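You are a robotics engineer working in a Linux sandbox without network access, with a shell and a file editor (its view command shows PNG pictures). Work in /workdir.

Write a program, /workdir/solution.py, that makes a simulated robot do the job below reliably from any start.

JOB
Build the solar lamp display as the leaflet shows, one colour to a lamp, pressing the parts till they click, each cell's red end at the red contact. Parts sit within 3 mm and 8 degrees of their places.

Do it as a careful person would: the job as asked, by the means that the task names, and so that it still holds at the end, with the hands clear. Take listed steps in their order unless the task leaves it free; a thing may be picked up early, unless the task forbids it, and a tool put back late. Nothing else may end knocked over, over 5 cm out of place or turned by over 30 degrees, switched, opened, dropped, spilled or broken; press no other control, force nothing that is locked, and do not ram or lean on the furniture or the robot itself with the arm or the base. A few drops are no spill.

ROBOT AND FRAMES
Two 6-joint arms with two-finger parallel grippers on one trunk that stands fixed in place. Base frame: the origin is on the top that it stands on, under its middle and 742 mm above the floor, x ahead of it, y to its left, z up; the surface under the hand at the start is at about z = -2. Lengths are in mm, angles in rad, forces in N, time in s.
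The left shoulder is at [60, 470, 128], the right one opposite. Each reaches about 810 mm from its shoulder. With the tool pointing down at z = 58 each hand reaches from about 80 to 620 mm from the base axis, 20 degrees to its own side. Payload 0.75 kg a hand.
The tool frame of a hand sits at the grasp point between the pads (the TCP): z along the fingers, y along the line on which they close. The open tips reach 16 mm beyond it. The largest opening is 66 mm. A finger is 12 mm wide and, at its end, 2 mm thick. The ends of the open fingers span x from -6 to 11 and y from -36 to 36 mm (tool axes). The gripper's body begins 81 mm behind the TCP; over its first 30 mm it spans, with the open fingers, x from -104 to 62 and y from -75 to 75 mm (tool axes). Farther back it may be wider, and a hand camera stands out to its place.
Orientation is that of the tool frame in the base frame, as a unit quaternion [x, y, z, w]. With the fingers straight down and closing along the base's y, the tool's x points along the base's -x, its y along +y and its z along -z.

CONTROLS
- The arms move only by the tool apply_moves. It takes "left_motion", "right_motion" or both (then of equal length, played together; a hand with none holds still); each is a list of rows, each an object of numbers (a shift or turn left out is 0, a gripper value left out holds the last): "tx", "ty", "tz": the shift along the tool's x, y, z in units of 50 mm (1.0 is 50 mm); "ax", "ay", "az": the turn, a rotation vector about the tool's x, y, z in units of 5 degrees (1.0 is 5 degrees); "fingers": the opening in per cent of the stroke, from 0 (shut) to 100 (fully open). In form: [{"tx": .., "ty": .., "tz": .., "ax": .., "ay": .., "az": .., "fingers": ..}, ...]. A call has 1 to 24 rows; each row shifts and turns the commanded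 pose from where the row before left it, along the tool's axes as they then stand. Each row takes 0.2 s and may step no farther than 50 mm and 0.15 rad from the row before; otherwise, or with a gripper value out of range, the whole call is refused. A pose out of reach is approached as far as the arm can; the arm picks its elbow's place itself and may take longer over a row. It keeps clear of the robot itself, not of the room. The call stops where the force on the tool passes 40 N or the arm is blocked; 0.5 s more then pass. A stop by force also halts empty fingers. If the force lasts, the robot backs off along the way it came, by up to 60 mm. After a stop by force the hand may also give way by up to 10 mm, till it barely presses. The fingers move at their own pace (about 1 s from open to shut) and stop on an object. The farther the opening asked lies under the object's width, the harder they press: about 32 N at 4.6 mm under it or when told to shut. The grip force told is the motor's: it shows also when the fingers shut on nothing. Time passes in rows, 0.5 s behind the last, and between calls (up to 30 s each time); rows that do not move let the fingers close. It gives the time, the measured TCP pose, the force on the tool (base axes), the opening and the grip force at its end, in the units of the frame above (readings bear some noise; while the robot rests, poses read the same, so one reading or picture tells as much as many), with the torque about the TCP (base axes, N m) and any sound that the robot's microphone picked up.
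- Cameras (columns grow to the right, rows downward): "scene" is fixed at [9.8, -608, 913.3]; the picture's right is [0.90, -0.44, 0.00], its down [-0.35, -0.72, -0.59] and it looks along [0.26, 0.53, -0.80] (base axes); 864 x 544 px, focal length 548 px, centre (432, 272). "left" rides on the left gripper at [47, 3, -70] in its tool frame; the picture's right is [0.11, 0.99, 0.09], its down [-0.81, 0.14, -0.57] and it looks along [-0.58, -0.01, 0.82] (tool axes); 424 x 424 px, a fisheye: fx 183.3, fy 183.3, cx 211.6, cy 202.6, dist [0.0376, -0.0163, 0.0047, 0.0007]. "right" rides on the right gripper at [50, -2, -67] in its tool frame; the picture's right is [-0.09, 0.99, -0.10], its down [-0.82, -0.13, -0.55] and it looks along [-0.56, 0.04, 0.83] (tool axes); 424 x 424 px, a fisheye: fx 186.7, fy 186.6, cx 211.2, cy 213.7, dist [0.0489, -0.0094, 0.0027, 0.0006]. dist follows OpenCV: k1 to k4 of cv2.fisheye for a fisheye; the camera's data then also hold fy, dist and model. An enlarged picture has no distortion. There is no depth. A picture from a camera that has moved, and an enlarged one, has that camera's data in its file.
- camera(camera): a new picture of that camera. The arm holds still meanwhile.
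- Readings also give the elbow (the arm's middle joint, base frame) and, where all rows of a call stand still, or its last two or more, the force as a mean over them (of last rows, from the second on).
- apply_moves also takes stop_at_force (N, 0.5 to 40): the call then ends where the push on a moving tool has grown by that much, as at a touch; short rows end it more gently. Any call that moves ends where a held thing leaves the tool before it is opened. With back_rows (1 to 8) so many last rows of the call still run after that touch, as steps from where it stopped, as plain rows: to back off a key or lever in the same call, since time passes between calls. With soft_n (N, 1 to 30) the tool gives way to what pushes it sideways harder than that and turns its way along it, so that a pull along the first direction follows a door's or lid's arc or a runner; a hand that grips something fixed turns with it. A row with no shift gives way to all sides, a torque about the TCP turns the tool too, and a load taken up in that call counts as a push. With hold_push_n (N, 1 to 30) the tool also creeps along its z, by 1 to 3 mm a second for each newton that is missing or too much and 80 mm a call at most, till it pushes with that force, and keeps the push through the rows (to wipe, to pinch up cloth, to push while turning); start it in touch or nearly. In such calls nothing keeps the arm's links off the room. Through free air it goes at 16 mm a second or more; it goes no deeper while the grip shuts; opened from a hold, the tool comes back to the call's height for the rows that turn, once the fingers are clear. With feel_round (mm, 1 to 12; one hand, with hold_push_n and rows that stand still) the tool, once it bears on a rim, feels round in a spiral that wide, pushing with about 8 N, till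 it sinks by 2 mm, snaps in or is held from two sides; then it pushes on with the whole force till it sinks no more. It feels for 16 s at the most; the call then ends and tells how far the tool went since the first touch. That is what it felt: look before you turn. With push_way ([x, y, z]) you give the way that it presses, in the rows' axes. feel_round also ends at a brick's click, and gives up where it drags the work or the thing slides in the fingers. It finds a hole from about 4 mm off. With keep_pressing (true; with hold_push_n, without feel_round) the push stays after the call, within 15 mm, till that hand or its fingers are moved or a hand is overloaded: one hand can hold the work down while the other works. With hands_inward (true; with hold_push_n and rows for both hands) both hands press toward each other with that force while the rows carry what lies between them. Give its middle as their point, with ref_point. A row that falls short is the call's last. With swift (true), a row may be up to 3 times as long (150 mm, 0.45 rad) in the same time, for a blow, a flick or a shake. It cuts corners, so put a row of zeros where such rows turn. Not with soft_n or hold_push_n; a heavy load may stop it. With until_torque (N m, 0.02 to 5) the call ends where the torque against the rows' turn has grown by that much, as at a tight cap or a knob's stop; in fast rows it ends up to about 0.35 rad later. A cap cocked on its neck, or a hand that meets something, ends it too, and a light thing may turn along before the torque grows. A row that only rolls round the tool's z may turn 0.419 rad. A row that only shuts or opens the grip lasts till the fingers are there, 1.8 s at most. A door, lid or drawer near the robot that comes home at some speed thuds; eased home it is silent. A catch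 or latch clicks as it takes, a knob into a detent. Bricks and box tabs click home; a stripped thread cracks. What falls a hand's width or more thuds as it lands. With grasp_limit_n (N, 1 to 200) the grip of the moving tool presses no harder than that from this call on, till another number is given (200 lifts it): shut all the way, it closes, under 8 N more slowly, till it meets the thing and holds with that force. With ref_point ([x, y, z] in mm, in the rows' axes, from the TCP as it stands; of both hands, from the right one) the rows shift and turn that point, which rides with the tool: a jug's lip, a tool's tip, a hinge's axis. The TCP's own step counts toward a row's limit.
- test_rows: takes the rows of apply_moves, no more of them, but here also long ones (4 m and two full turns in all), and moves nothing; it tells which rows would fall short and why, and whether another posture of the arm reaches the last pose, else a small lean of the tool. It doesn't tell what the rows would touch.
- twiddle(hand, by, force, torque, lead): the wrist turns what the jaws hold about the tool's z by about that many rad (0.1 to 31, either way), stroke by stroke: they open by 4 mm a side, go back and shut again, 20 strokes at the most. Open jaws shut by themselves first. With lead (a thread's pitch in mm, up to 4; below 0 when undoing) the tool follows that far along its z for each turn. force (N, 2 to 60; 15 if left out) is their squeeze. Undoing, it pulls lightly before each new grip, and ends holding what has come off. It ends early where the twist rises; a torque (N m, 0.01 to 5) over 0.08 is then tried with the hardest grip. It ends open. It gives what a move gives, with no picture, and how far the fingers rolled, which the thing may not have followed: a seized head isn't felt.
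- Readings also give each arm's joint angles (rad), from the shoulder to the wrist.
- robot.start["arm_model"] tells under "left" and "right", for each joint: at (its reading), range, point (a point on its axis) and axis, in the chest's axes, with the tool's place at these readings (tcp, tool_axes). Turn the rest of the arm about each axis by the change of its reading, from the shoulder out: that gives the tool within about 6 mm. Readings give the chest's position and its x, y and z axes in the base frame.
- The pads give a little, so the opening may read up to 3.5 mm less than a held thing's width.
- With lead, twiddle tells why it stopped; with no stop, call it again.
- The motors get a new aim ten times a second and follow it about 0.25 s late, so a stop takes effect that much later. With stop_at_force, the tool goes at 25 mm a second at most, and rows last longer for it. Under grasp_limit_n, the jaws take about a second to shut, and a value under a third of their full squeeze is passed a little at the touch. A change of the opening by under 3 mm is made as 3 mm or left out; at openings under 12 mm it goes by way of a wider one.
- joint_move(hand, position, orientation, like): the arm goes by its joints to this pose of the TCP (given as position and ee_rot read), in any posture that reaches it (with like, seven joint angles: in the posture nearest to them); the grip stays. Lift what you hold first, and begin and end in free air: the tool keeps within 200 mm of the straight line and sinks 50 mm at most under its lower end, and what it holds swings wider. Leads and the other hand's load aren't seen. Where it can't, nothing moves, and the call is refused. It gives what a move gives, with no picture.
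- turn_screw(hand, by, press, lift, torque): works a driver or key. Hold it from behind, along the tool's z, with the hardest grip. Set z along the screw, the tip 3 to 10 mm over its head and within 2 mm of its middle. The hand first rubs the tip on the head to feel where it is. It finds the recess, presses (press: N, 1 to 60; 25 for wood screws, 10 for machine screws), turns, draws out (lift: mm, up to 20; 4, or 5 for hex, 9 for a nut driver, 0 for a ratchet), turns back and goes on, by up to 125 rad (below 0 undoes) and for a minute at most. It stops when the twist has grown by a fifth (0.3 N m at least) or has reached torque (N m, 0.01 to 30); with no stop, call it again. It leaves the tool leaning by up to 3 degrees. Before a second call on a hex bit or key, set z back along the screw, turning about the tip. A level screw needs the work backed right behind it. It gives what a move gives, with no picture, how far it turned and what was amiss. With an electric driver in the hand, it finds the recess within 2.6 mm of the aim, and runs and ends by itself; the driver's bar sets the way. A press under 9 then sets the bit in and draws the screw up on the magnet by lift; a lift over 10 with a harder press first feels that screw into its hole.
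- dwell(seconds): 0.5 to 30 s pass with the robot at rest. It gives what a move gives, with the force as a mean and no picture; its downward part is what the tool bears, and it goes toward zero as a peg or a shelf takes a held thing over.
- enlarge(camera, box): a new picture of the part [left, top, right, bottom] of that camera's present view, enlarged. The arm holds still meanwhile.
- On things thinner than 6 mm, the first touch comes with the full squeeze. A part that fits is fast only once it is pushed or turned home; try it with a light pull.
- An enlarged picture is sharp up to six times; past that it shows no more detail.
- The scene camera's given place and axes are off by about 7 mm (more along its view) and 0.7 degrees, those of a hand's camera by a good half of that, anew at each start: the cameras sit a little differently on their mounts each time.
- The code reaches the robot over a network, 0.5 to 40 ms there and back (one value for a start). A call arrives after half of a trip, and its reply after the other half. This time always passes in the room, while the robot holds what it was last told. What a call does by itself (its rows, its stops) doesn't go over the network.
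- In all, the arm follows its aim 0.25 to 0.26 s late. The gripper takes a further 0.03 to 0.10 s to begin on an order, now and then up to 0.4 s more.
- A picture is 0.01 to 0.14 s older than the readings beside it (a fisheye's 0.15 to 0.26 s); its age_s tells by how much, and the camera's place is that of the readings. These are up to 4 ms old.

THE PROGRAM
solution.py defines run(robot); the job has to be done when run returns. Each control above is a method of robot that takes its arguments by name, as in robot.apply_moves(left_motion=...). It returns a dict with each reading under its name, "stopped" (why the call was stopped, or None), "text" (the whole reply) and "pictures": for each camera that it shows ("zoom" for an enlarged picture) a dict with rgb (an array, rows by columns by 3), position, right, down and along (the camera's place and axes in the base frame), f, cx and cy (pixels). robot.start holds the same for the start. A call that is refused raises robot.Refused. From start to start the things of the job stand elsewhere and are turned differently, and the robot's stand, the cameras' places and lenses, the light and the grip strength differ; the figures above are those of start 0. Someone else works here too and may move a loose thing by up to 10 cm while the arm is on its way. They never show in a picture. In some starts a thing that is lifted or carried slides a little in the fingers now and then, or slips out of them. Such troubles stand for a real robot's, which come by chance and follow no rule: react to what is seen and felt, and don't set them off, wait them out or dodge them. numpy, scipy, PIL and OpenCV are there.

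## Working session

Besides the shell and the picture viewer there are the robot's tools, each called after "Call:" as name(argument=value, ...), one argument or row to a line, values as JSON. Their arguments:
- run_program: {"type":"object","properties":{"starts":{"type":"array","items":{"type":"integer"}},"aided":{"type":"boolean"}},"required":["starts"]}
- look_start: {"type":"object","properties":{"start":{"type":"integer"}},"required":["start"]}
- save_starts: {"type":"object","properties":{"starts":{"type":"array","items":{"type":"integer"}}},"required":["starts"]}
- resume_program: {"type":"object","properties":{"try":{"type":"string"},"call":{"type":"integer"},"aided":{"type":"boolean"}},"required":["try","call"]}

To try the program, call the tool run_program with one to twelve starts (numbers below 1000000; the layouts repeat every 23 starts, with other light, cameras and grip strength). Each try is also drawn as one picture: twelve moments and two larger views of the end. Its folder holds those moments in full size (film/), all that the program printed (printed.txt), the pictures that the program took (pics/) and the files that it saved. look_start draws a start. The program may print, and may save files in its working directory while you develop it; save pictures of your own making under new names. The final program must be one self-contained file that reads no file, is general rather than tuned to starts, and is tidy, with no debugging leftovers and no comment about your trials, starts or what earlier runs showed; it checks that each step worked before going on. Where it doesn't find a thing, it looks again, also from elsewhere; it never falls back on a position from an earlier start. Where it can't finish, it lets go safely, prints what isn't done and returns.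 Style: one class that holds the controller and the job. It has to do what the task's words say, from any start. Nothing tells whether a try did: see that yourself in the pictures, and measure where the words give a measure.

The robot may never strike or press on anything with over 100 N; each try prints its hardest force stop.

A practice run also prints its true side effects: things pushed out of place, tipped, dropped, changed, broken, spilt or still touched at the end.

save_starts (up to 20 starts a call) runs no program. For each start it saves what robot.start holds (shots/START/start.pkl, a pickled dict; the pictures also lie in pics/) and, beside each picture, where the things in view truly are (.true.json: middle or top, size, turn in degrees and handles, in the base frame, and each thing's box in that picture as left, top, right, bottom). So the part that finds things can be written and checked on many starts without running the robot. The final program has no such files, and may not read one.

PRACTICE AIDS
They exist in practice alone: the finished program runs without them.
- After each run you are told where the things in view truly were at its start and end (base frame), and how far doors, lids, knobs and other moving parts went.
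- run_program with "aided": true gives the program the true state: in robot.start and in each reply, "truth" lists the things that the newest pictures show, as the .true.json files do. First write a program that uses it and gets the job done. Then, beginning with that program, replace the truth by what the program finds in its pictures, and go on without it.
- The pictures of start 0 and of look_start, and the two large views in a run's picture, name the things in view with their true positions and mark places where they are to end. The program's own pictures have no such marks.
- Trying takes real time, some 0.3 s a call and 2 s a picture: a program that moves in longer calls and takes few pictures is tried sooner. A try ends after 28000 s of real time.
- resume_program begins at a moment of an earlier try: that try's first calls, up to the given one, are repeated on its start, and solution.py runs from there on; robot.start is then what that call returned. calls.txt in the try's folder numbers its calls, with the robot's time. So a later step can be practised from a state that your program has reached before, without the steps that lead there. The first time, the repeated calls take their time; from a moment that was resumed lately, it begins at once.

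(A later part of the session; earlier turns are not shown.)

Call:
run_program(
  starts=[100,101,102,103,104,105,106,107,108,109,110,111],
)

```text
start 100: the program ran to its end; ended at 1464 s after 990 calls; force stops 0; side effects: none; picture: runs/054_start100/film.png
truly, at the start (base frame, mm): lamp display stand middle [268.0, 137.0, 21.0], turned -13.0 degrees; price sign middle [420.0, 333.0, 46.0], turned -5.0 degrees; black lamp spike middle [525.0, 531.0, 4.0], turned 3.0 degrees; black lamp tube middle [466.0, 362.0, 51.0], turned -157.0 degrees; black lamp lens middle [415.0, -218.0, 21.0], turned -34.0 degrees; black lamp head middle [508.0, -134.0, 5.0], turned -122.0 degrees; rechargeable cell middle [262.0, 533.0, -3.0], turned -89.0 degrees; black lamp lid middle [264.0, -475.0, 2.0], turned 110.0 degrees; white lamp spike middle [302.0, 470.0, 4.0], turned -134.0 degrees; white lamp tube middle [635.0, 414.0, 2.0], turned 51.0 degrees; white lamp lens middle [86.0, -87.0, 21.0], turned -160.0 degrees; white lamp head middle [487.0, 37.0, 5.0], turned -30.0 degrees; rechargeable cell middle [188.0, 273.0, -3.0], turned 42.0 degrees; white lamp lid middle [564.0, -194.0, 2.0], turned 142.0 degrees; orange lamp spike middle [480.0, 597.0, 0.0], turned 67.0 degrees; orange lamp tube middle [251.0, 286.0, 2.0], turned -77.0 degrees
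truly, at the end (base frame, mm): lamp display stand middle [269.0, 137.0, 21.0], turned -13.0 degrees; price sign middle [406.0, 104.0, 67.0], turned 167.0 degrees; black lamp tube middle [141.0, 168.0, 110.0], turned -166.0 degrees; black lamp lens middle [141.0, 168.0, 179.0], turned -55.0 degrees; black lamp head middle [141.0, 168.0, 217.0], turned -14.0 degrees; black lamp lid middle [141.0, 168.0, 228.0], turned -12.0 degrees; white lamp tube middle [233.0, 146.0, 101.0], turned 61.0 degrees; white lamp lens middle [233.0, 146.0, 160.0], turned -160.0 degrees; white lamp head middle [233.0, 146.0, 198.0], turned -13.0 degrees; white lamp lid middle [233.0, 146.0, 209.0], turned 168.0 degrees; orange lamp spike middle [325.0, 124.0, 41.0], turned -96.0 degrees; orange lamp tube middle [325.0, 124.0, 91.0], turned 47.0 degrees; orange lamp lens middle [325.0, 124.0, 141.0], turned 76.0 degrees; orange lamp head middle [325.0, 124.0, 180.0], turned -13.0 degrees; orange lamp lid middle [325.0, 124.0, 190.0], turned 167.0 degrees; lamp parts rack middle [408.0, 408.0, 22.0], turned -96.0 degrees
Trying again: the left arm was stopped on its way.
Trying again: the seat of the white lid was not seen.
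Trying again: the seat of the white lid was not seen.
Trying again: the seat of the white lid was not seen.
The display is built.

start 101: the program ran to its end; ended at 1305 s after 946 calls; force stops 0; side effects: none; picture: runs/054_start101/film.png
truly, at the start (base frame, mm): lamp display stand middle [321.0, -6.0, 28.0], turned -96.0 degrees; price sign middle [428.0, 227.0, 51.0], turned -2.0 degrees; black lamp spike middle [370.0, 472.0, 9.0], turned 100.0 degrees; black lamp tube middle [465.0, 302.0, 56.0], turned 91.0 degrees; black lamp lens middle [103.0, -319.0, 28.0], turned 37.0 degrees; black lamp head middle [477.0, -341.0, 14.0], turned 155.0 degrees; rechargeable cell middle [322.0, 469.0, 7.0], turned 164.0 degrees; black lamp lid middle [257.0, -556.0, 11.0], turned -133.0 degrees; white lamp spike middle [195.0, 149.0, 9.0], turned 177.0 degrees; white lamp tube middle [105.0, 184.0, 11.0], turned 62.0 degrees; white lamp lens middle [474.0, -99.0, 28.0], turned -165.0 degrees; white lamp head middle [152.0, -183.0, 14.0], turned -120.0 degrees; rechargeable cell middle [274.0, 323.0, 7.0], turned 101.0 degrees; white lamp lid middle [407.0, -486.0, 11.0], turned -92.0 degrees; orange lamp spike middle [207.0, 368.0, 9.0], turned 121.0 degrees; orange lamp tube middle [407.0, 450.0, 11.0], turned 4.0 degrees
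truly, at the end (base frame, mm): lamp display stand middle [321.0, -6.0, 28.0], turned -96.0 degrees; price sign middle [309.0, -135.0, 70.0], turned -96.0 degrees; black lamp lens middle [334.0, 114.0, 173.0], turned 131.0 degrees; black lamp head middle [334.0, 114.0, 208.0], turned -96.0 degrees; rechargeable cell middle [334.0, 114.0, 217.0], turned -96.0 degrees; black lamp lid middle [334.0, 114.0, 218.0], turned 84.0 degrees; white lamp lens middle [325.0, 27.0, 156.0], turned -123.0 degrees; white lamp head middle [325.0, 27.0, 191.0], turned -96.0 degrees; rechargeable cell middle [325.0, 27.0, 200.0], turned -96.0 degrees; white lamp lid middle [325.0, 27.0, 201.0], turned 84.0 degrees; orange lamp spike middle [316.0, -59.0, 46.0], turned 176.0 degrees; orange lamp tube middle [316.0, -59.0, 93.0], turned -170.0 degrees; orange lamp lens middle [316.0, -59.0, 138.0], turned -60.0 degrees; orange lamp head middle [316.0, -59.0, 174.0], turned -95.0 degrees; orange lamp lid middle [316.0, -59.0, 183.0], turned -96.0 degrees
The display is built.

start 102: the program ran to its end; ended at 1435 s after 1018 calls; force stops 0; side effects: none; picture: runs/054_start102/film.png
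truly, at the start (base frame, mm): lamp display stand middle [318.0, 67.0, 25.0], turned -89.0 degrees; price sign middle [382.0, 333.0, 47.0], turned -4.0 degrees; black lamp spike middle [295.0, 582.0, 7.0], turned -24.0 degrees; black lamp tube middle [423.0, 385.0, 52.0], turned -94.0 degrees; black lamp lens middle [599.0, -229.0, 25.0], turned -8.0 degrees; black lamp head middle [322.0, -415.0, 12.0], turned -143.0 degrees; rechargeable cell middle [373.0, 597.0, 5.0], turned -61.0 degrees; black lamp lid middle [277.0, -227.0, 9.0], turned -135.0 degrees; white lamp spike middle [483.0, 411.0, 9.0], turned 80.0 degrees; white lamp tube middle [563.0, 245.0, 8.0], turned -101.0 degrees; white lamp lens middle [481.0, -403.0, 25.0], turned 142.0 degrees; white lamp head middle [435.0, 139.0, 12.0], turned 80.0 degrees; rechargeable cell middle [410.0, 440.0, 12.0], turned 58.0 degrees; white lamp lid middle [97.0, -256.0, 9.0], turned 177.0 degrees; orange lamp spike middle [477.0, 264.0, 7.0], turned -35.0 degrees; orange lamp tube middle [201.0, 223.0, 8.0], turned 75.0 degrees
truly, at the end (base frame, mm): lamp display stand middle [318.0, 67.0, 25.0], turned -89.0 degrees; price sign middle [320.0, -58.0, 66.0], turned -89.0 degrees; black lamp spike middle [316.0, 182.0, 43.0], turned -118.0 degrees; black lamp tube middle [316.0, 182.0, 104.0], turned -124.0 degrees; black lamp lens middle [316.0, 182.0, 164.0], turned 78.0 degrees; black lamp head middle [316.0, 182.0, 198.0], turned -89.0 degrees; black lamp lid middle [316.0, 182.0, 208.0], turned -89.0 degrees; white lamp spike middle [317.0, 99.0, 43.0], turned -4.0 degrees; white lamp tube middle [317.0, 99.0, 96.0], turned -148.0 degrees; white lamp lens middle [317.0, 99.0, 148.0], turned -113.0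 degrees; white lamp head middle [317.0, 99.0, 181.0], turned -89.0 degrees; rechargeable cell middle [316.0, 182.0, 207.0], turned -89.0 degrees; white lamp lid middle [317.0, 99.0, 191.0], turned -89.0 degrees; orange lamp spike middle [319.0, 16.0, 43.0], turned 165.0 degrees; orange lamp tube middle [319.0, 16.0, 87.0], turned 45.0 degrees; orange lamp lens middle [319.0, 16.0, 131.0], turned -42.0 degrees
Trying again: the price sign may not be all the way down.
The display is built.

start 103: the program ran to its end; ended at 1402 s after 988 calls; force stops 0; side effects: none; picture: runs/054_start103/film.png
truly, at the start (base frame, mm): lamp display stand middle [305.0, -135.0, 22.0], turned -90.0 degrees; price sign middle [388.0, 137.0, 46.0], turned -6.0 degrees; black lamp spike middle [593.0, 118.0, 3.0], turned -177.0 degrees; black lamp tube middle [434.0, 187.0, 51.0], turned 0.0 degrees; black lamp lens middle [139.0, -618.0, 22.0], turned 154.0 degrees; black lamp head middle [280.0, -538.0, 8.0], turned 146.0 degrees; rechargeable cell middle [344.0, 380.0, 0.0], turned 116.0 degrees; black lamp lid middle [419.0, -177.0, 5.0], turned -175.0 degrees; white lamp spike middle [451.0, 402.0, 3.0], turned 114.0 degrees; white lamp tube middle [551.0, 192.0, 4.0], turned -24.0 degrees; white lamp lens middle [464.0, -595.0, 22.0], turned 81.0 degrees; white lamp head middle [206.0, -58.0, 8.0], turned 87.0 degrees; rechargeable cell middle [151.0, 329.0, 0.0], turned -166.0 degrees; white lamp lid middle [471.0, -263.0, 5.0], turned 38.0 degrees; orange lamp spike middle [535.0, 278.0, 3.0], turned 136.0 degrees; orange lamp tube middle [531.0, -122.0, 4.0], turned 8.0 degrees
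truly, at the end (base frame, mm): lamp display stand middle [305.0, -135.0, 22.0], turned -90.0 degrees; price sign middle [305.0, -268.0, 65.0], turned -90.0 degrees; black lamp tube middle [306.0, -11.0, 106.0], turned 0.0 degrees; black lamp lens middle [306.0, -11.0, 171.0], turned 6.0 degrees; black lamp head middle [306.0, -11.0, 207.0], turned -90.0 degrees; rechargeable cell middle [305.0, -189.0, 181.0], turned -90.0 degrees; black lamp lid middle [306.0, -11.0, 217.0], turned 90.0 degrees; white lamp tube middle [305.0, -100.0, 97.0], turned -27.0 degrees; white lamp lens middle [305.0, -100.0, 153.0], turned 154.0 degrees; white lamp head middle [305.0, -100.0, 189.0], turned -91.0 degrees; rechargeable cell middle [305.0, -100.0, 198.0], turned -90.0 degrees; white lamp lid middle [305.0, -100.0, 199.0], turned 90.0 degrees; orange lamp spike middle [305.0, -189.0, 41.0], turned 153.0 degrees; orange lamp tube middle [305.0, -189.0, 88.0], turned -62.0 degrees; orange lamp lens middle [305.0, -189.0, 135.0], turned -81.0 degrees; orange lamp head middle [305.0, -189.0, 171.0], turned -90.0 degrees
Trying again: the orange tube is not where it was.
The display is built.

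start 104: the program ran to its end; ended at 1488 s after 1040 calls; force stops 0; side effects: none; picture: runs/054_start104/film.png
truly, at the start (base frame, mm): lamp display stand middle [251.0, -114.0, 28.0], turned -85.0 degrees; price sign middle [418.0, 169.0, 51.0], turned -1.0 degrees; black lamp spike middle [325.0, 204.0, 16.0], turned -49.0 degrees; black lamp tube middle [439.0, 235.0, 56.0], turned -175.0 degrees; black lamp lens middle [497.0, -362.0, 28.0], turned 90.0 degrees; black lamp head middle [296.0, -525.0, 13.0], turned -93.0 degrees; rechargeable cell middle [92.0, 320.0, 6.0], turned -166.0 degrees; black lamp lid middle [501.0, -522.0, 10.0], turned 10.0 degrees; white lamp spike middle [538.0, 87.0, 9.0], turned 25.0 degrees; white lamp tube middle [326.0, 164.0, 18.0], turned -32.0 degrees; white lamp lens middle [421.0, -362.0, 28.0], turned -140.0 degrees; white lamp head middle [391.0, -477.0, 13.0], turned -153.0 degrees; rechargeable cell middle [99.0, 194.0, 6.0], turned 103.0 degrees; white lamp lid middle [497.0, -116.0, 10.0], turned 38.0 degrees; orange lamp spike middle [476.0, 151.0, 15.0], turned -91.0 degrees; orange lamp tube middle [456.0, 60.0, 10.0], turned 124.0 degrees
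truly, at the end (base frame, mm): lamp display stand middle [251.0, -114.0, 28.0], turned -85.0 degrees; price sign middle [261.0, -247.0, 71.0], turned -86.0 degrees; black lamp tube middle [241.0, 8.0, 112.0], turned 165.0 degrees; black lamp lens middle [241.0, 8.0, 176.0], turned 169.0 degrees; black lamp head middle [241.0, 8.0, 212.0], turned -85.0 degrees; black lamp lid middle [241.0, 8.0, 222.0], turned -85.0 degrees; white lamp tube middle [248.0, -80.0, 103.0], turned 78.0 degrees; white lamp lens middle [248.0, -80.0, 158.0], turned -85.0 degrees; white lamp head middle [248.0, -80.0, 194.0], turned -86.0 degrees; rechargeable cell middle [241.0, 8.0, 221.0], turned -85.0 degrees; white lamp lid middle [248.0, -80.0, 204.0], turned 95.0 degrees; orange lamp spike middle [255.0, -168.0, 47.0], turned 150.0 degrees; orange lamp tube middle [255.0, -168.0, 94.0], turned -154.0 degrees; orange lamp lens middle [255.0, -168.0, 140.0], turned 78.0 degrees; orange lamp head middle [255.0, -168.0, 176.0], turned -85.0 degrees; rechargeable cell middle [248.0, -80.0, 203.0], turned -85.0 degrees
Trying again: the fingers did not get round the orange tube.
Trying again: the white tube has slid in the fingers.
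Trying again: the black head is not where it was.
Trying again: the fingers did not get round the white cell.
Trying again: the black lid has slid in the fingers.
The display is built.

start 105: the program ran to its end; ended at 1453 s after 1003 calls; force stops 0; side effects: none; picture: runs/054_start105/film.png
truly, at the start (base frame, mm): lamp display stand middle [325.0, -8.0, 23.0], turned -87.0 degrees; price sign middle [436.0, 213.0, 46.0], turned 7.0 degrees; black lamp spike middle [556.0, 231.0, 5.0], turned 86.0 degrees; black lamp tube middle [482.0, 266.0, 51.0], turned -153.0 degrees; black lamp lens middle [444.0, -561.0, 23.0], turned 9.0 degrees; black lamp head middle [198.0, -74.0, 10.0], turned 172.0 degrees; rechargeable cell middle [343.0, 330.0, 10.0], turned 71.0 degrees; black lamp lid middle [598.0, -505.0, 7.0], turned -15.0 degrees; white lamp spike middle [220.0, 443.0, 5.0], turned 61.0 degrees; white lamp tube middle [424.0, 122.0, 7.0], turned -106.0 degrees; white lamp lens middle [246.0, -356.0, 23.0], turned 28.0 degrees; white lamp head middle [431.0, -158.0, 10.0], turned -76.0 degrees; rechargeable cell middle [355.0, 223.0, 10.0], turned -72.0 degrees; white lamp lid middle [285.0, -534.0, 7.0], turned 158.0 degrees; orange lamp spike middle [214.0, 148.0, 5.0], turned 151.0 degrees; orange lamp tube middle [383.0, 524.0, 7.0], turned 136.0 degrees
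truly, at the end (base frame, mm): lamp display stand middle [325.0, -8.0, 23.0], turned -87.0 degrees; price sign middle [331.0, -135.0, 65.0], turned 93.0 degrees; black lamp tube middle [320.0, 110.0, 104.0], turned 176.0 degrees; black lamp lens middle [320.0, 110.0, 166.0], turned 141.0 degrees; black lamp head middle [320.0, 110.0, 200.0], turned -87.0 degrees; rechargeable cell middle [323.0, 25.0, 192.0], turned -88.0 degrees; black lamp lid middle [320.0, 110.0, 210.0], turned 93.0 degrees; white lamp tube middle [323.0, 25.0, 96.0], turned -172.0 degrees; white lamp lens middle [323.0, 25.0, 149.0], turned 151.0 degrees; white lamp head middle [323.0, 25.0, 183.0], turned -88.0 degrees; white lamp lid middle [323.0, 25.0, 193.0], turned -88.0 degrees; orange lamp spike middle [327.0, -60.0, 42.0], turned -163.0 degrees; orange lamp tube middle [327.0, -60.0, 87.0], turned 153.0 degrees; orange lamp lens middle [327.0, -60.0, 132.0], turned 151.0 degrees; orange lamp head middle [327.0, -60.0, 166.0], turned -87.0 degrees; rechargeable cell middle [320.0, 110.0, 209.0], turned -87.0 degrees
Trying again: the white lid is not where it was.
The display is built.

start 106: the program ran to its end; ended at 1526 s after 1036 calls; force stops 0; side effects: none; picture: runs/054_start106/film.png
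truly, at the start (base frame, mm): lamp display stand middle [306.0, -47.0, 24.0], turned -7.0 degrees; price sign middle [401.0, 202.0, 50.0], turned 12.0 degrees; black lamp spike middle [534.0, 239.0, 3.0], turned -122.0 degrees; black lamp tube middle [439.0, 256.0, 56.0], turned -49.0 degrees; black lamp lens middle [418.0, -169.0, 24.0], turned 22.0 degrees; black lamp head middle [437.0, -458.0, 9.0], turned 32.0 degrees; rechargeable cell middle [326.0, 385.0, 9.0], turned 77.0 degrees; black lamp lid middle [108.0, -188.0, 5.0], turned -3.0 degrees; white lamp spike middle [221.0, 132.0, 3.0], turned -179.0 degrees; white lamp tube middle [276.0, 262.0, 12.0], turned -131.0 degrees; white lamp lens middle [324.0, -595.0, 24.0], turned -163.0 degrees; white lamp head middle [318.0, -331.0, 9.0], turned -171.0 degrees; rechargeable cell middle [337.0, 252.0, 9.0], turned 68.0 degrees; white lamp lid middle [523.0, -490.0, 5.0], turned -112.0 degrees; orange lamp spike middle [338.0, 188.0, 12.0], turned 165.0 degrees; orange lamp tube middle [607.0, 142.0, 5.0], turned 82.0 degrees
truly, at the end (base frame, mm): lamp display stand middle [306.0, -47.0, 24.0], turned -7.0 degrees; price sign middle [451.0, -63.0, 72.0], turned -6.0 degrees; black lamp tube middle [172.0, -31.0, 117.0], turned -50.0 degrees; black lamp lens middle [172.0, -31.0, 187.0], turned 20.0 degrees; black lamp head middle [172.0, -31.0, 227.0], turned -7.0 degrees; black lamp lid middle [172.0, -31.0, 238.0], turned 173.0 degrees; white lamp tube middle [268.0, -42.0, 107.0], turned 52.0 degrees; white lamp lens middle [268.0, -42.0, 168.0], turned -123.0 degrees; white lamp head middle [268.0, -42.0, 207.0], turned -7.0 degrees; rechargeable cell middle [172.0, -31.0, 237.0], turned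 -7.0 degrees; white lamp lid middle [268.0, -42.0, 218.0], turned 173.0 degrees; orange lamp spike middle [365.0, -54.0, 45.0], turned 79.0 degrees; orange lamp tube middle [365.0, -54.0, 97.0], turned 84.0 degrees; orange lamp lens middle [365.0, -54.0, 148.0], turned 100.0 degrees; orange lamp head middle [365.0, -54.0, 188.0], turned -6.0 degrees; rechargeable cell middle [268.0, -42.0, 217.0], turned -7.0 degrees
The display is built.

start 107: the program ran to its end; ended at 1515 s after 1044 calls; force stops 0; side effects: none; picture: runs/054_start107/film.png
truly, at the start (base frame, mm): lamp display stand middle [306.0, 144.0, 25.0], turned -84.0 degrees; price sign middle [347.0, 380.0, 50.0], turned 3.0 degrees; black lamp spike middle [195.0, 534.0, 5.0], turned -133.0 degrees; black lamp tube middle [384.0, 439.0, 55.0], turned -51.0 degrees; black lamp lens middle [375.0, -222.0, 25.0], turned 77.0 degrees; black lamp head middle [345.0, -107.0, 10.0], turned -94.0 degrees; black lamp lid middle [190.0, -121.0, 7.0], turned -22.0 degrees; white lamp spike middle [162.0, 168.0, 5.0], turned -130.0 degrees; white lamp tube middle [39.0, 325.0, 7.0], turned 167.0 degrees; white lamp lens middle [450.0, 4.0, 25.0], turned 157.0 degrees; white lamp head middle [568.0, -245.0, 10.0], turned 110.0 degrees; rechargeable cell middle [187.0, 375.0, 2.0], turned 149.0 degrees; white lamp lid middle [162.0, 25.0, 7.0], turned 105.0 degrees; orange lamp spike middle [419.0, 612.0, 5.0], turned 69.0 degrees; orange lamp tube middle [421.0, 227.0, 7.0], turned -2.0 degrees; orange lamp lens middle [435.0, -130.0, 25.0], turned 60.0 degrees
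truly, at the end (base frame, mm): lamp display stand middle [306.0, 144.0, 25.0], turned -84.0 degrees; price sign middle [321.0, 6.0, 70.0], turned 96.0 degrees; black lamp spike middle [292.0, 271.0, 45.0], turned 86.0 degrees; black lamp tube middle [292.0, 271.0, 113.0], turned -85.0 degrees; black lamp lens middle [292.0, 271.0, 179.0], turned 172.0 degrees; black lamp head middle [292.0, 271.0, 217.0], turned -84.0 degrees; black lamp lid middle [292.0, 271.0, 227.0], turned 96.0 degrees; white lamp spike middle [302.0, 179.0, 45.0], turned -143.0 degrees; white lamp tube middle [302.0, 179.0, 103.0], turned -129.0 degrees; white lamp lens middle [302.0, 179.0, 161.0], turned 172.0 degrees; white lamp head middle [302.0, 179.0, 198.0], turned -84.0 degrees; white lamp lid middle [302.0, 179.0, 209.0], turned 96.0 degrees; orange lamp spike middle [311.0, 88.0, 45.0], turned -2.0 degrees; orange lamp tube middle [311.0, 88.0, 94.0], turned -159.0 degrees; orange lamp lens middle [311.0, 88.0, 142.0], turned 111.0 degrees; orange lamp head middle [311.0, 88.0, 180.0], turned -85.0 degrees
Trying again: the black head is not where it was.
Trying again: the fingers did not get round the black lid.
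The display is built.

start 108: the program ran to its end; ended at 1428 s after 999 calls; force stops 0; side effects: none; picture: runs/054_start108/film.png
truly, at the start (base frame, mm): lamp display stand middle [305.0, -60.0, 23.0], turned -80.0 degrees; price sign middle [319.0, 210.0, 45.0], turned 3.0 degrees; black lamp spike middle [419.0, 102.0, 5.0], turned 124.0 degrees; black lamp tube middle [330.0, 259.0, 50.0], turned 135.0 degrees; black lamp lens middle [665.0, -387.0, 23.0], turned -161.0 degrees; black lamp head middle [428.0, -70.0, 9.0], turned 104.0 degrees; rechargeable cell middle [309.0, 450.0, 2.0], turned -116.0 degrees; black lamp lid middle [474.0, -394.0, 6.0], turned -143.0 degrees; white lamp spike middle [175.0, 248.0, 5.0], turned 117.0 degrees; white lamp tube middle [467.0, 428.0, 6.0], turned 85.0 degrees; white lamp lens middle [459.0, -265.0, 23.0], turned 115.0 degrees; white lamp head middle [443.0, -163.0, 9.0], turned -74.0 degrees; rechargeable cell middle [236.0, 345.0, 9.0], turned -91.0 degrees; white lamp lid middle [219.0, -342.0, 6.0], turned -47.0 degrees; orange lamp spike middle [395.0, 154.0, 4.0], turned -44.0 degrees; orange lamp tube middle [435.0, 7.0, 6.0], turned 106.0 degrees
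truly, at the end (base frame, mm): lamp display stand middle [305.0, -60.0, 23.0], turned -80.0 degrees; price sign middle [327.0, -186.0, 64.0], turned -80.0 degrees; black lamp tube middle [285.0, 56.0, 104.0], turned 141.0 degrees; black lamp lens middle [285.0, 56.0, 166.0], turned -97.0 degrees; black lamp head middle [285.0, 56.0, 200.0], turned -80.0 degrees; rechargeable cell middle [314.0, -112.0, 175.0], turned -81.0 degrees; black lamp lid middle [285.0, 56.0, 210.0], turned 100.0 degrees; white lamp tube middle [299.0, -28.0, 95.0], turned 176.0 degrees; white lamp lens middle [299.0, -28.0, 149.0], turned 104.0 degrees; white lamp head middle [299.0, -28.0, 183.0], turned -80.0 degrees; rechargeable cell middle [299.0, -28.0, 192.0], turned -80.0 degrees; white lamp lid middle [299.0, -28.0, 193.0], turned 100.0 degrees; orange lamp spike middle [314.0, -112.0, 41.0], turned 176.0 degrees; orange lamp tube middle [314.0, -112.0, 87.0], turned 155.0 degrees; orange lamp lens middle [314.0, -112.0, 131.0], turned -169.0 degrees; orange lamp head middle [314.0, -112.0, 166.0], turned -80.0 degrees
Trying again: the white lens is not where it was.
Trying again: the black cell is not where it was.
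The display is built.

start 109: the program ran to its end; ended at 253 s after 129 calls; force stops 0; side effects: none; picture: runs/054_start109/film.png
truly, at the start (base frame, mm): lamp display stand middle [230.0, 123.0, 26.0], turned 151.0 degrees; price sign middle [325.0, 333.0, 50.0], turned 0.0 degrees; black lamp spike middle [460.0, 223.0, 7.0], turned 111.0 degrees; black lamp tube middle [353.0, 363.0, 55.0], turned -89.0 degrees; black lamp lens middle [149.0, -323.0, 26.0], turned 155.0 degrees; black lamp head middle [239.0, -318.0, 12.0], turned 114.0 degrees; rechargeable cell middle [382.0, 558.0, 4.0], turned 128.0 degrees; black lamp lid middle [409.0, -31.0, 9.0], turned 90.0 degrees; white lamp spike middle [261.0, 387.0, 15.0], turned -32.0 degrees; white lamp tube middle [244.0, 336.0, 16.0], turned 65.0 degrees; white lamp lens middle [172.0, -34.0, 26.0], turned -8.0 degrees; white lamp head middle [378.0, -136.0, 12.0], turned -35.0 degrees; rechargeable cell middle [242.0, 448.0, 12.0], turned 88.0 degrees; white lamp lid middle [429.0, -440.0, 9.0], turned -131.0 degrees; orange lamp spike middle [241.0, 527.0, 15.0], turned 39.0 degrees; orange lamp tube middle [428.0, 313.0, 8.0], turned -81.0 degrees
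truly, at the end (base frame, mm): lamp display stand middle [230.0, 123.0, 26.0], turned 151.0 degrees; price sign middle [325.0, 333.0, 50.0], turned 0.0 degrees; black lamp spike middle [460.0, 223.0, 7.0], turned 111.0 degrees; black lamp tube middle [353.0, 363.0, 55.0], turned -89.0 degrees; black lamp lens middle [149.0, -323.0, 26.0], turned 155.0 degrees; black lamp head middle [239.0, -318.0, 12.0], turned 114.0 degrees; rechargeable cell middle [382.0, 558.0, 4.0], turned 128.0 degrees; black lamp lid middle [409.0, -31.0, 9.0], turned 90.0 degrees; white lamp spike middle [261.0, 387.0, 15.0], turned -32.0 degrees; white lamp tube middle [244.0, 336.0, 16.0], turned 65.0 degrees; white lamp lens middle [172.0, -34.0, 26.0], turned -8.0 degrees; white lamp head middle [378.0, -136.0, 12.0], turned -35.0 degrees; rechargeable cell middle [242.0, 448.0, 12.0], turned 88.0 degrees; white lamp lid middle [429.0, -440.0, 9.0], turned -131.0 degrees; orange lamp spike middle [241.0, 527.0, 15.0], turned 39.0 degrees; orange lamp tube middle [428.0, 313.0, 8.0], turned -81.0 degrees
Trying again: the left arm was stopped on its way.
Trying again: the left arm was stopped on its way.
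Stopping: the right arm was stopped on its way.
Not done: the whole display.

start 110: the program ran to its end; ended at 1337 s after 956 calls; force stops 0; side effects: none; picture: runs/054_start110/film.png
truly, at the start (base frame, mm): lamp display stand middle [204.0, -55.0, 22.0], turned -89.0 degrees; price sign middle [390.0, 237.0, 46.0], turned 4.0 degrees; black lamp spike middle [529.0, 308.0, 2.0], turned -172.0 degrees; black lamp tube middle [410.0, 317.0, 52.0], turned 108.0 degrees; black lamp lens middle [454.0, -82.0, 22.0], turned 74.0 degrees; black lamp head middle [351.0, -384.0, 7.0], turned -164.0 degrees; rechargeable cell middle [342.0, 475.0, -1.0], turned 83.0 degrees; black lamp lid middle [490.0, -159.0, 4.0], turned 64.0 degrees; white lamp spike middle [514.0, 261.0, 2.0], turned 156.0 degrees; white lamp tube middle [369.0, 114.0, 3.0], turned -131.0 degrees; white lamp lens middle [484.0, -322.0, 22.0], turned -1.0 degrees; white lamp head middle [383.0, -121.0, 7.0], turned 80.0 degrees; rechargeable cell middle [207.0, 345.0, -1.0], turned 8.0 degrees; white lamp lid middle [180.0, -342.0, 4.0], turned 144.0 degrees; orange lamp spike middle [219.0, 456.0, 2.0], turned 112.0 degrees; orange lamp tube middle [581.0, 408.0, 3.0], turned 178.0 degrees
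truly, at the end (base frame, mm): lamp display stand middle [204.0, -55.0, 22.0], turned -89.0 degrees; price sign middle [207.0, -194.0, 67.0], turned -90.0 degrees; black lamp tube middle [202.0, 73.0, 110.0], turned 77.0 degrees; black lamp lens middle [202.0, 73.0, 177.0], turned 106.0 degrees; black lamp head middle [202.0, 73.0, 214.0], turned -90.0 degrees; rechargeable cell middle [205.0, -112.0, 187.0], turned -89.0 degrees; black lamp lid middle [202.0, 73.0, 225.0], turned 91.0 degrees; white lamp tube middle [204.0, -19.0, 100.0], turned 148.0 degrees; white lamp lens middle [204.0, -19.0, 158.0], turned 61.0 degrees; white lamp head middle [204.0, -19.0, 196.0], turned -90.0 degrees; rechargeable cell middle [202.0, 73.0, 224.0], turned -89.0 degrees; white lamp lid middle [204.0, -19.0, 206.0], turned 91.0 degrees; orange lamp spike middle [205.0, -112.0, 41.0], turned 68.0 degrees; orange lamp tube middle [205.0, -112.0, 91.0], turned 41.0 degrees; orange lamp lens middle [205.0, -112.0, 140.0], turned 151.0 degrees; orange lamp head middle [205.0, -112.0, 177.0], turned -89.0 degrees
Trying again: the black head is not where it was.
The display is built.

start 111: the program ran to its end; ended at 1441 s after 983 calls; force stops 0; side effects: none; picture: runs/054_start111/film.png
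truly, at the start (base frame, mm): lamp display stand middle [350.0, -61.0, 28.0], turned -86.0 degrees; price sign middle [393.0, 182.0, 51.0], turned 12.0 degrees; black lamp spike middle [480.0, 3.0, 9.0], turned 49.0 degrees; black lamp tube middle [410.0, 221.0, 56.0], turned -9.0 degrees; black lamp lens middle [351.0, -574.0, 28.0], turned -152.0 degrees; black lamp head middle [540.0, -285.0, 14.0], turned -121.0 degrees; rechargeable cell middle [103.0, 287.0, 6.0], turned -20.0 degrees; black lamp lid middle [230.0, -393.0, 11.0], turned -87.0 degrees; white lamp spike middle [310.0, 407.0, 9.0], turned -154.0 degrees; white lamp tube middle [143.0, 27.0, 10.0], turned -26.0 degrees; white lamp lens middle [346.0, -375.0, 28.0], turned 100.0 degrees; white lamp head middle [433.0, -467.0, 14.0], turned 168.0 degrees; rechargeable cell middle [60.0, 249.0, 6.0], turned 58.0 degrees; white lamp lid middle [517.0, -102.0, 11.0], turned -37.0 degrees; orange lamp spike middle [521.0, 158.0, 9.0], turned -40.0 degrees; orange lamp tube middle [137.0, 122.0, 10.0], turned 145.0 degrees
truly, at the end (base frame, mm): lamp display stand middle [350.0, -61.0, 28.0], turned -86.0 degrees; price sign middle [359.0, -193.0, 71.0], turned -86.0 degrees; black lamp tube middle [341.0, 62.0, 112.0], turned -15.0 degrees; black lamp lens middle [341.0, 62.0, 176.0], turned 172.0 degrees; black lamp head middle [341.0, 62.0, 212.0], turned -86.0 degrees; black lamp lid middle [341.0, 62.0, 222.0], turned 94.0 degrees; white lamp tube middle [347.0, -27.0, 103.0], turned 169.0 degrees; white lamp lens middle [347.0, -27.0, 158.0], turned -131.0 degrees; white lamp head middle [347.0, -27.0, 194.0], turned -85.0 degrees; rechargeable cell middle [347.0, -27.0, 203.0], turned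 -86.0 degrees; white lamp lid middle [347.0, -27.0, 204.0], turned -86.0 degrees; orange lamp spike middle [353.0, -115.0, 47.0], turned 140.0 degrees; orange lamp tube middle [353.0, -115.0, 94.0], turned 152.0 degrees; orange lamp lens middle [353.0, -115.0, 141.0], turned 160.0 degrees; orange lamp head middle [353.0, -115.0, 176.0], turned -86.0 degrees; rechargeable cell middle [341.0, 62.0, 221.0], turned -86.0 degrees
The display is built.
```

View /workdir/runs/054_start109/film.png

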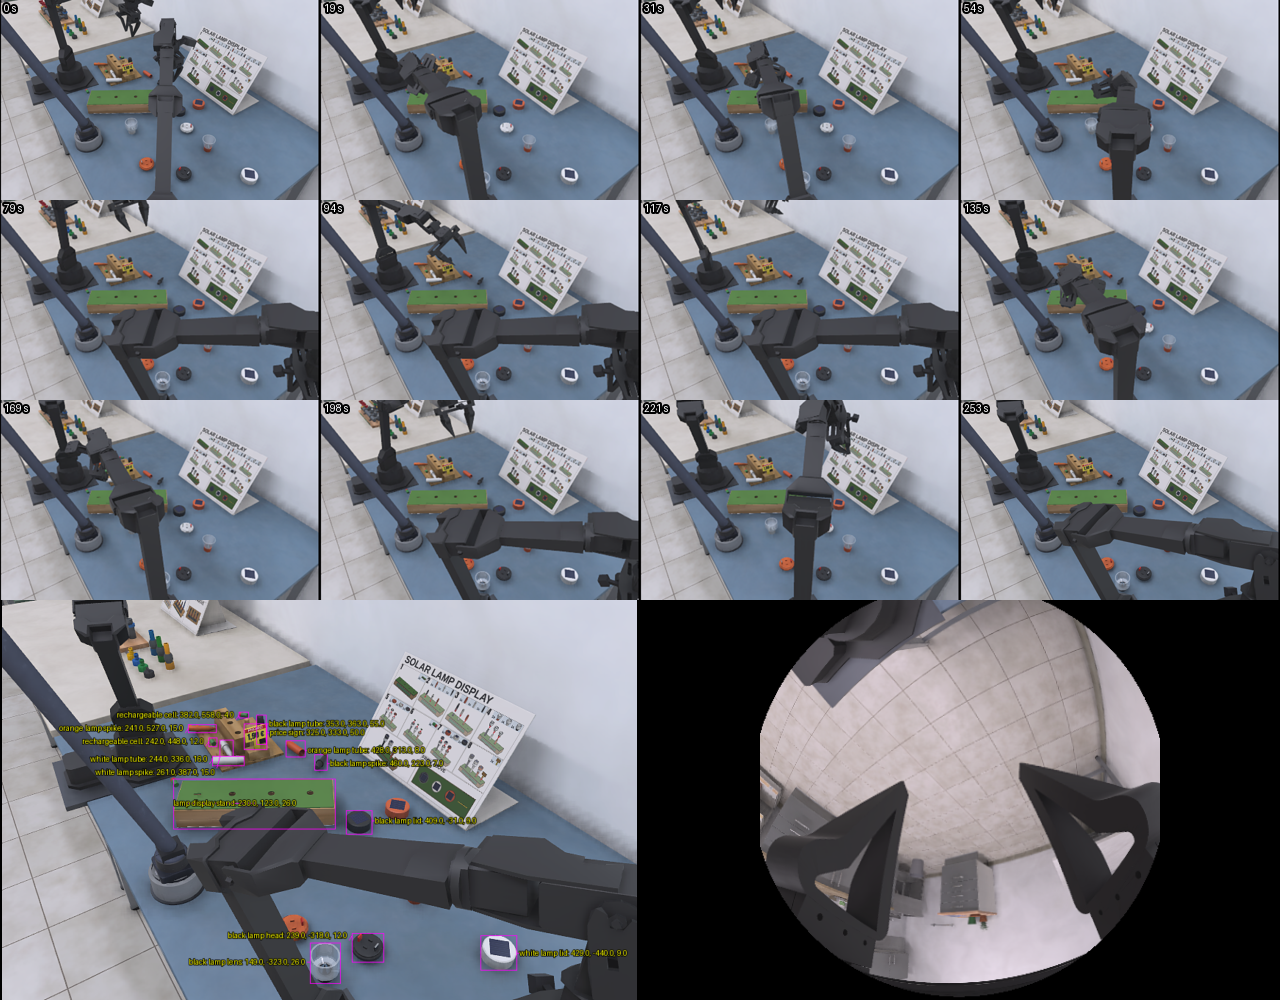

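```bash
cd /workdir; ls runs/054_start109 runs/054_start109/pics; cut -c1-260 runs/054_start109/calls.txt | tail -135
```

```text
runs/054_start109:
calls.txt
film
film.png
pics
printed.txt
solution.py

runs/054_start109/pics:
000_left.json
000_left.png
000_right.json
000_right.png
000_scene.json
000_scene.png
007_zoom.json
007_zoom.png
008_zoom.json
008_zoom.png
009_right.json
009_right.png
012_right.json
012_right.png
016_right.json
016_right.png
022_right.json
022_right.png
026_right.json
026_right.png
029_right.json
029_right.png
034_right.json
034_right.png
038_right.json
038_right.png
043_right.json
043_right.png
051_zoom.json
051_zoom.png
052_zoom.json
052_zoom.png
053_left.json
053_left.png
056_left.json
056_left.png
060_left.json
060_left.png
065_left.json
065_left.png
069_left.json
069_left.png
073_left.json
073_left.png
081_zoom.json
081_zoom.png
082_zoom.json
082_zoom.png
083_right.json
083_right.png
086_right.json
086_right.png
090_right.json
090_right.png
095_right.json
095_right.png
098_right.json
098_right.png
102_right.json
102_right.png
105_right.json
105_right.png
110_right.json
110_right.png
114_right.json
114_right.png
121_zoom.json
121_zoom.png
122_zoom.json
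122_zoom.png
123_left.json
123_left.png
127_left.json
127_left.png
135_zoom.json
135_zoom.png
136_zoom.json
136_zoom.png
137_right.json
137_right.png
141_right.json
141_right.png
144_right.json
144_right.png
147_right.json
147_right.png
153_right.json
153_right.png
1 3.6 s apply_moves
2 7.3 s apply_moves
3 12.2 s apply_moves
4 13.3 s dwell
5 13.3 s enlarge
6 13.6 s enlarge
7 13.6 s camera
8 14.9 s apply_moves
9 16.0 s dwell
10 16.0 s camera
11 19.3 s apply_moves
12 20.3 s dwell
13 20.3 s camera
14 25.9 s apply_moves
15 31.1 s apply_moves
16 32.1 s dwell
17 32.1 s camera
18 37.5 s apply_moves
19 38.5 s dwell
20 38.6 s camera
21 41.2 s apply_moves
22 42.2 s dwell
23 42.2 s camera
24 48.1 s apply_moves
25 50.2 s apply_moves
26 51.2 s dwell
27 51.2 s camera
28 54.5 s apply_moves
29 55.5 s dwell
30 55.5 s camera
31 61.5 s apply_moves
32 64.6 s apply_moves
33 65.6 s dwell
34 65.6 s camera
35 71.3 s apply_moves
36 73.2 s apply_moves
37 79.0 s apply_moves
38 80.0 s apply_moves
39 81.0 s dwell
40 81.0 s enlarge
41 81.2 s enlarge
42 81.3 s camera
43 82.5 s apply_moves
44 83.5 s dwell
45 83.5 s camera
46 87.7 s apply_moves
47 88.7 s dwell
48 88.7 s camera
49 94.5 s apply_moves
50 96.0 s apply_moves
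51 97.0 s dwell
52 97.0 s camera
53 102.3 s apply_moves
54 103.3 s dwell
55 103.3 s camera
56 107.0 s apply_moves
57 108.1 s dwell
58 108.1 s camera
59 110.9 s apply_moves
60 116.5 s apply_moves
61 121.2 s apply_moves
62 126.9 s apply_moves
63 127.9 s dwell
64 128.0 s enlarge
65 128.2 s enlarge
66 128.2 s camera
67 129.4 s apply_moves
68 130.4 s dwell
69 130.4 s camera
70 134.8 s apply_moves
71 135.8 s dwell
72 135.8 s camera
73 141.4 s apply_moves
74 145.1 s apply_moves
75 146.1 s dwell
76 146.1 s camera
77 150.6 s apply_moves
78 151.6 s dwell
79 151.6 s camera
80 157.6 s apply_moves
81 158.6 s dwell
82 158.6 s camera
83 161.8 s apply_moves
84 162.9 s dwell
85 162.9 s camera
86 168.5 s apply_moves
87 172.1 s apply_moves
88 173.1 s dwell
89 173.1 s camera
90 176.6 s apply_moves
91 177.6 s dwell
92 177.6 s camera
93 183.2 s apply_moves
94 187.1 s apply_moves
95 193.1 s apply_moves
96 195.2 s apply_moves
97 196.2 s dwell
98 196.2 s enlarge
99 196.5 s enlarge
100 196.5 s camera
101 197.7 s apply_moves
102 198.7 s dwell
103 198.8 s camera
104 202.0 s apply_moves
105 207.4 s apply_moves
106 208.7 s apply_moves
107 214.5 s apply_moves
108 217.0 s apply_moves
109 218.0 s dwell
110 218.0 s enlarge
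111 218.3 s enlarge
112 218.4 s camera
113 219.6 s apply_moves
114 220.6 s dwell
115 220.6 s camera
116 225.2 s apply_moves
117 226.2 s dwell
118 226.2 s camera
119 229.9 s apply_moves
120 230.9 s dwell
121 230.9 s camera
122 236.9 s apply_moves
123 242.2 s apply_moves
124 243.5 s apply_moves
125 244.5 s dwell
126 244.5 s camera
127 246.5 s apply_moves
128 251.8 s apply_moves
129 253.3 s apply_moves
```

```bash
cd /workdir && cat mk.sh; cat xs.py; cat tail.py; grep -n "#D" src/*.py | head -60; cat lg.sh
```

```text
#!/bin/bash
# mk.sh [experiment.py]  -> development solution.py
cd /workdir; cat src/*.py $1 tail.py > solution.py; python -m py_compile solution.py


def exp(b):
    b.survey()


import pickle, time, traceback, os
np.set_printoptions(precision=1, suppress=True, linewidth=170, legacy='1.25')
_log = open('log.txt', 'w'); _keep = [open('keep00.pkl', 'wb')]; _states = open('states.pkl', 'wb'); _B = []
def LOG(*a):
    print('%6.1f #%d' % (_B[0].reading['t'], _B[0].calls) if _B else '', *a, file=_log, flush=True)
def _slim(v):
    if isinstance(v, Record) and hasattr(v, 'rgb'):
        return Record(**{**vars(v), 'edges': None, 'colours': None, 'fingers': None})
    if isinstance(v, list): return [_slim(x) for x in v]
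    return v
def KEEP(tag, **k):
    if _keep[-1].tell() > 30e6: _keep.append(open('keep%02d.pkl' % len(_keep), 'wb'))
    pickle.dump((tag, _B[0].calls, {n: _slim(v) for n, v in k.items()}), _keep[-1]); _keep[-1].flush()
def STATE(b, note):
    LOG('STATE', note); S = pickle.loads(pickle.dumps({k: v for k, v in vars(b).items() if k not in ('robot', 'reading', 'troubles') and not callable(v)}))
    for t in S['parts'] + [S['stand'], S['rack'], S['leaflet']]:
        if t: t.shape = None
    for a in S['arms']: a.camera.rgb = None
    S['last_reading'] = {k: v for k, v in b.reading.items() if k.startswith(('left', 'right'))}
    pickle.dump(('state', b.calls, dict(note=note, state=S)), _states); _states.flush()
def TRUE(b, part):
    name = {'cell': 'rechargeable cell', 'sign': 'price sign'}.get(part.kind, '%s lamp %s' % (part.colour, part.kind))
    T = getattr(b, 'truth', []); S = [t for t in T if 'stand' in t['name']]
    if S: b.true_stand = S[0]
    if not hasattr(b, 'true_stand'): return
    S = b.true_stand; W = shift([*S['centre'][:2], S['foot_top_z'][0]]) @ turn(S['yaw'] * DEG * Z); k = S['size'][0] / 360 / b.scale
    R = [(carry(inverse(W), t['centre']) - k * carry(part.seat, middle_of(part.shape)), round(wrap(t['yaw'] - S['yaw'], 360)), t['tilt']) for t in T if t['name'] == name]
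    if R and (part.kind != 'cell' or min(length(r[0]) for r in R) < 60): LOG('  TRUE', part.name, *min(R, key=lambda r: length(r[0])))
def CELL(b, note):
    T = getattr(b, 'truth', []); H = [t for n, t in getattr(b, 'seen', {}).items() if 'head' in n]
    LOG('  CELL', note, [(h['name'][:3], np.subtract(c['centre'], h['centre']) - 9.5 * b.scale * Z) for c in T if 'cell' in c['name'] for h in H if length(np.subtract(c['centre'], h['centre'])) < 25])
_ask = LampBuilder.ask
def _counted(self, control, **k):
    self.calls += 1
    r = _ask(self, control, **k)
    extra = [l for l in r['text'].split('\n') if l.strip() and not l.startswith(('left_', 'right_', 'chest', 't:', 'truth', 'heard: snap', 'stops so far', 'left joints', 'right joints'))]
    if extra and control not in ('enlarge', 'camera'): LOG('   says:', ' | '.join(extra)[:300])
    if 'truth' in r and r['truth']:
        self.truth = r['truth']; seen = vars(self).setdefault('seen', {}); busy = [p for p in self.parts if not p.built][:1]
        for t in self.truth:
            if 'stand' in t['name']: self.true_stand = t
            n = t['name'].replace(' lamp ', ' ')
            if 'cell' in n: continue
            if n in seen and length(np.subtract(t['centre'], seen[n]['centre'])) > 1.9 and not (busy and busy[0].name == n and (busy[0].pose is None or busy[0].snapped)): LOG('   MOVED', n, seen[n]['centre'], t['centre'], t['tilt']); seen[n] = t
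            if n not in seen or (busy and busy[0].name == n): seen[n] = t
    return r
LampBuilder.ask = _counted; LampBuilder.calls = 0
def run(robot):
    if 'RESUME' in globals():
        import base64, zlib
        b = LampBuilder.__new__(LampBuilder); vars(b).update(pickle.loads(zlib.decompress(base64.b64decode(RESUME)))); b.robot = robot; b.reading = robot.start; b.resumed = True
        old = b.parts; b.parts = []; b.list_parts()
        b.thorough = True; b.troubles = (RuntimeError, ValueError, cv2.error, robot.Refused)
        for a in b.arms: a.station = None; a.failures = []
        for o, p in zip(old, b.parts):
            for key in ('pose', 'built'): setattr(p, key, getattr(o, key))
            for a in b.arms:
                if a.load is o: a.load = p
        b.stand.shape = moved(stand_shape(), np.eye(4), b.scale)
        if b.rack: b.rack.shape = moved(rack_shape(), np.eye(4), b.scale)
        b.leaflet.shape = moved(leaflet_shape(), np.eye(4), b.leaflet.size)
    else: b = LampBuilder(robot); b.resumed = False
    _B[:] = [b]; t0 = time.time(); c0 = time.process_time()
    try: exp(b) if 'exp' in globals() else b.work()
    except BaseException: LOG(traceback.format_exc()); raise
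    finally: LOG('real', round(time.time() - t0), 'cpu', round(time.process_time() - c0))
src/60_motion.py:31:        LOG('TROUBLE', trouble)  #D
src/60_motion.py:123:                LOG('STOPPED', arm.name, reply['stopped'])  #D
src/60_motion.py:127:        KEEP('drive', name=arm.name, aim=arm.aim, q=self.read_posture(arm), n=len(aims), r={k: v for k, v in reply.items() if k.startswith(arm.name)})  #D
src/60_motion.py:157:            KEEP('settle', k=share, miss=carry(self.tool(arm), point) - carry(pose, point))  #D
src/60_motion.py:183:        if best.risk > 100: LOG('  TIGHT', round(best.risk), best.room[0].round(1), best.room.min().round(1), best.room[-1].round(1))  #D
src/60_motion.py:208:            LOG('  UNLOCK', arm.name, 100 * angles, 100 * np.delete(self.reading[arm.name + '_joint angles'], 2), 100 * arm.aim)  #D
src/62_looking.py:62:        LOG('mount', arm.name, round(found.score, 2), (inverse(found.pose) @ tool)[:3, 3], turn_of(inverse(found.pose) @ tool) / DEG)  #D
src/64_survey.py:17:                LOG('stand', round(found.score, 2), found.pose[:3, 3], round(heading(found.pose[:, 0]) / DEG, 1), np.array(light))  #D
src/64_survey.py:38:                KEEP('cal', name=arm.name, view=view, q=self.read_posture(arm), mount=arm.mount, f=found, s=self.scale, lag=arm.aim - self.read_posture(arm))  #D
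src/64_survey.py:74:        if len(sightings) % 8 == 0: LOG('adjust', len(sightings), pose[:3, 3], round(heading(pose[:, 0]) / DEG, 1), round(360 * self.scale, 1), round(result.cost), self.arms[0].offsets / DEG, self.arms[1].offsets / DEG)  #D
src/64_survey.py:85:            KEEP('leaf0', view=view, pose=found and found.pose)  #D
src/64_survey.py:88:            LOG('leaflet0', round(found.score, 2), found.pose[:3, 3], turn_of(found.pose) / DEG)  #D
src/64_survey.py:92:            LOG('leaflet', round(found.score, 2), found.pose[:3, 3], turn_of(found.pose) / DEG)  #D
src/64_survey.py:93:            KEEP('leaf', view=view, pose=found.pose)  #D
src/64_survey.py:100:            KEEP('plan', view=view, pose=found.pose)  #D
src/64_survey.py:101:            LOG('plan', red, green, blue)  #D
src/64_survey.py:124:                LOG('rack', np.array([f.score for f in fits]), middle, found.pose[:3, 3], turn_of(found.pose) / DEG)  #D
src/64_survey.py:125:                KEEP('rack', view=view, pose=found.pose)  #D
src/66_search.py:88:            LOG('  rivals', [(r.part.name, round(r.merit, 2)) for r in rivals[:3]], best.pivot)  #D
src/66_search.py:102:                KEEP('second', view=view, part=best.part.name, pose=best.pose)  #D
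src/66_search.py:111:        KEEP('tile', view=wide)  #D
src/66_search.py:124:            KEEP('seed', view=view, hues=hues, place=place)  #D
src/70_handling.py:140:            LOG('  flipped', round(flipped.merit, 2), round(found.merit, 2))  #D
src/70_handling.py:142:        KEEP('pick', view=view, part=part.name, pose=found.pose)  #D
src/70_handling.py:143:        LOG('  see', round(found.score, 2), round(found.merit, 2), found.pivot, (found.pose - part.pose)[:3, 3], turn_of(found.pose @ inverse(part.pose)) / DEG)  #D
src/70_handling.py:147:                if fellow.merit > found.merit - 0.1: LOG('  WRONG?', other.name, round(fellow.merit, 2), round(found.merit, 2))  #D
src/70_handling.py:177:        LOG('  down', carry(self.tool(arm), TIP) - carry(goal, TIP))  #D
src/70_handling.py:189:        if giver.load: LOG('  dragged', carry(dragged, goal[:3, 3]) - goal[:3, 3], turn_of(dragged) / DEG)  #D
src/70_handling.py:193:        LOG('  gap', self.gap(arm), round(plan.width, 1), self.reading[arm.name + '_grasp_force'], carry(self.tool(arm), TIP) - carry(goal, TIP))  #D
src/70_handling.py:238:        KEEP('held', view=view, part=part.name, pose=found.pose)  #D
src/70_handling.py:239:        LOG('  held', round(found.score, 2), (found.pivot - carry(held, middle_of(part.shape))) @ tool[:3, :3], turn_of(found.pose @ inverse(held)) @ tool[:3, :3] / DEG)  #D
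src/70_handling.py:304:            LOG('  pass', round(best.cost, 1), round(plan.cost, 1), part.pose[:3, 3], round(heading(part.pose[:, 0]) / DEG), plan.cost < np.inf and round(np.arctan2(plan.grip[2, 0], -plan.grip[2, 2]) / DEG))  #D
src/70_handling.py:329:            LOG('  follow stand', round(found.score, 2), (pose - self.stand.pose)[:3, 3])  #D
src/70_handling.py:343:        KEEP('whole', view=view, part=part.name, pose=whole.pose)  #D
src/70_handling.py:349:        KEEP('local', view=view, part=part.name, pose=close.pose, shape=lamp, held=self.tool(arm) @ inverse(arm.grip))  #D
src/70_handling.py:350:        LOG('  seat', round(whole.score, 2), round(close.score, 2), close.count, carry(whole.pose, mouth) - carry(self.stand.pose, mouth), turn_of(whole.pose @ inverse(self.stand.pose)) / DEG, carry(close.pose, mouth) - carry(whole.pose, mouth))  #D
src/70_handling.py:373:            LOG('  press', force, self.snap, self.reading[arm.name + '_force'], carry(self.tool(arm), TIP) - carry(goal, TIP))  #D
src/70_handling.py:382:        LOG('  push home')  #D
src/70_handling.py:394:        LOG('  push', costs)  #D
src/70_handling.py:420:        LOG('  hover', offset() - part.depth * Z, *([self.aim_off(arm)] if arm.touches else []))  #D
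src/70_handling.py:433:        if part.kind == 'cell': self.leave(arm); self.close_up(arm, part, seat, 40); CELL(self, 'released %s' % self.snap)  #D
src/70_handling.py:450:        KEEP('after', view=view, part=part.name, pose=found.pose)  #D
src/70_handling.py:451:        LOG('  after', round(found.score, 2), miss, turn_of(found.pose @ inverse(seat)) / DEG)  #D
src/70_handling.py:452:        if part.kind in ('cell', 'lid'): self.picture(arm); CELL(self, 'after ' + part.kind)  #D
src/70_handling.py:481:        LOG(part.name, 'cost', round(plan.cost, 1), *((plan.arm.name, 'lean', round(np.arctan2(plan.grip[2, 0], -plan.grip[2, 2]) / DEG), 'open', round(plan.opening), 'RELAY %s' % plan.spot[:3, 3] if plan.spot is not None else '') if plan.cost < np.inf else ()))  #D
src/70_handling.py:515:                TRUE(self, part); STATE(self, part.name)  #D
src/70_handling.py:538:        if self.surveyed: return  #D
src/70_handling.py:544:        STATE(self, 'surveyed')  #D
src/70_handling.py:550:                if part.built: continue  #D
src/70_handling.py:554:            LOG('STOPPING', traceback.format_exc())  #D
#!/bin/bash
# lg.sh RUN FROMCALL TOCALL [exclude regex]
awk -v a=$2 -v z=$3 '{n=substr($2,2)+0} n>=a && n<=z' /workdir/runs/$1/log.txt | grep -v -E "says: stops so far: [0-9]+, the hardest at [0-9]+ N$|${4:-rivals}" | cut -c1-${W:-140}
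```

```bash
cd /workdir && grep -l "stopped on its way" runs/*/printed.txt; grep -h -i "STOP\b\|stopped" runs/05[0-3]*/log.txt 2>/dev/null | cut -c1-300 | head -30
```

```text
runs/026_start9/printed.txt
runs/034_start46/printed.txt
runs/038_start46/printed.txt
runs/050_start37/printed.txt
runs/054_start100/printed.txt
runs/054_start109/printed.txt
 361.9 #209    says: stopped in row 8 (left hand): the held thing left the tool; the commanded pose is now the measured one
 361.9 #209 STOPPED left stopped in row 8 (left hand): the held thing left the tool; the commanded pose is now the measured one
2003.8 #1386    says: stopped in row 8 (left hand): the held thing left the tool; the commanded pose is now the measured one
2003.8 #1386 STOPPED left stopped in row 8 (left hand): the held thing left the tool; the commanded pose is now the measured one
2003.8 #1386 TROUBLE the left arm was stopped on its way
```

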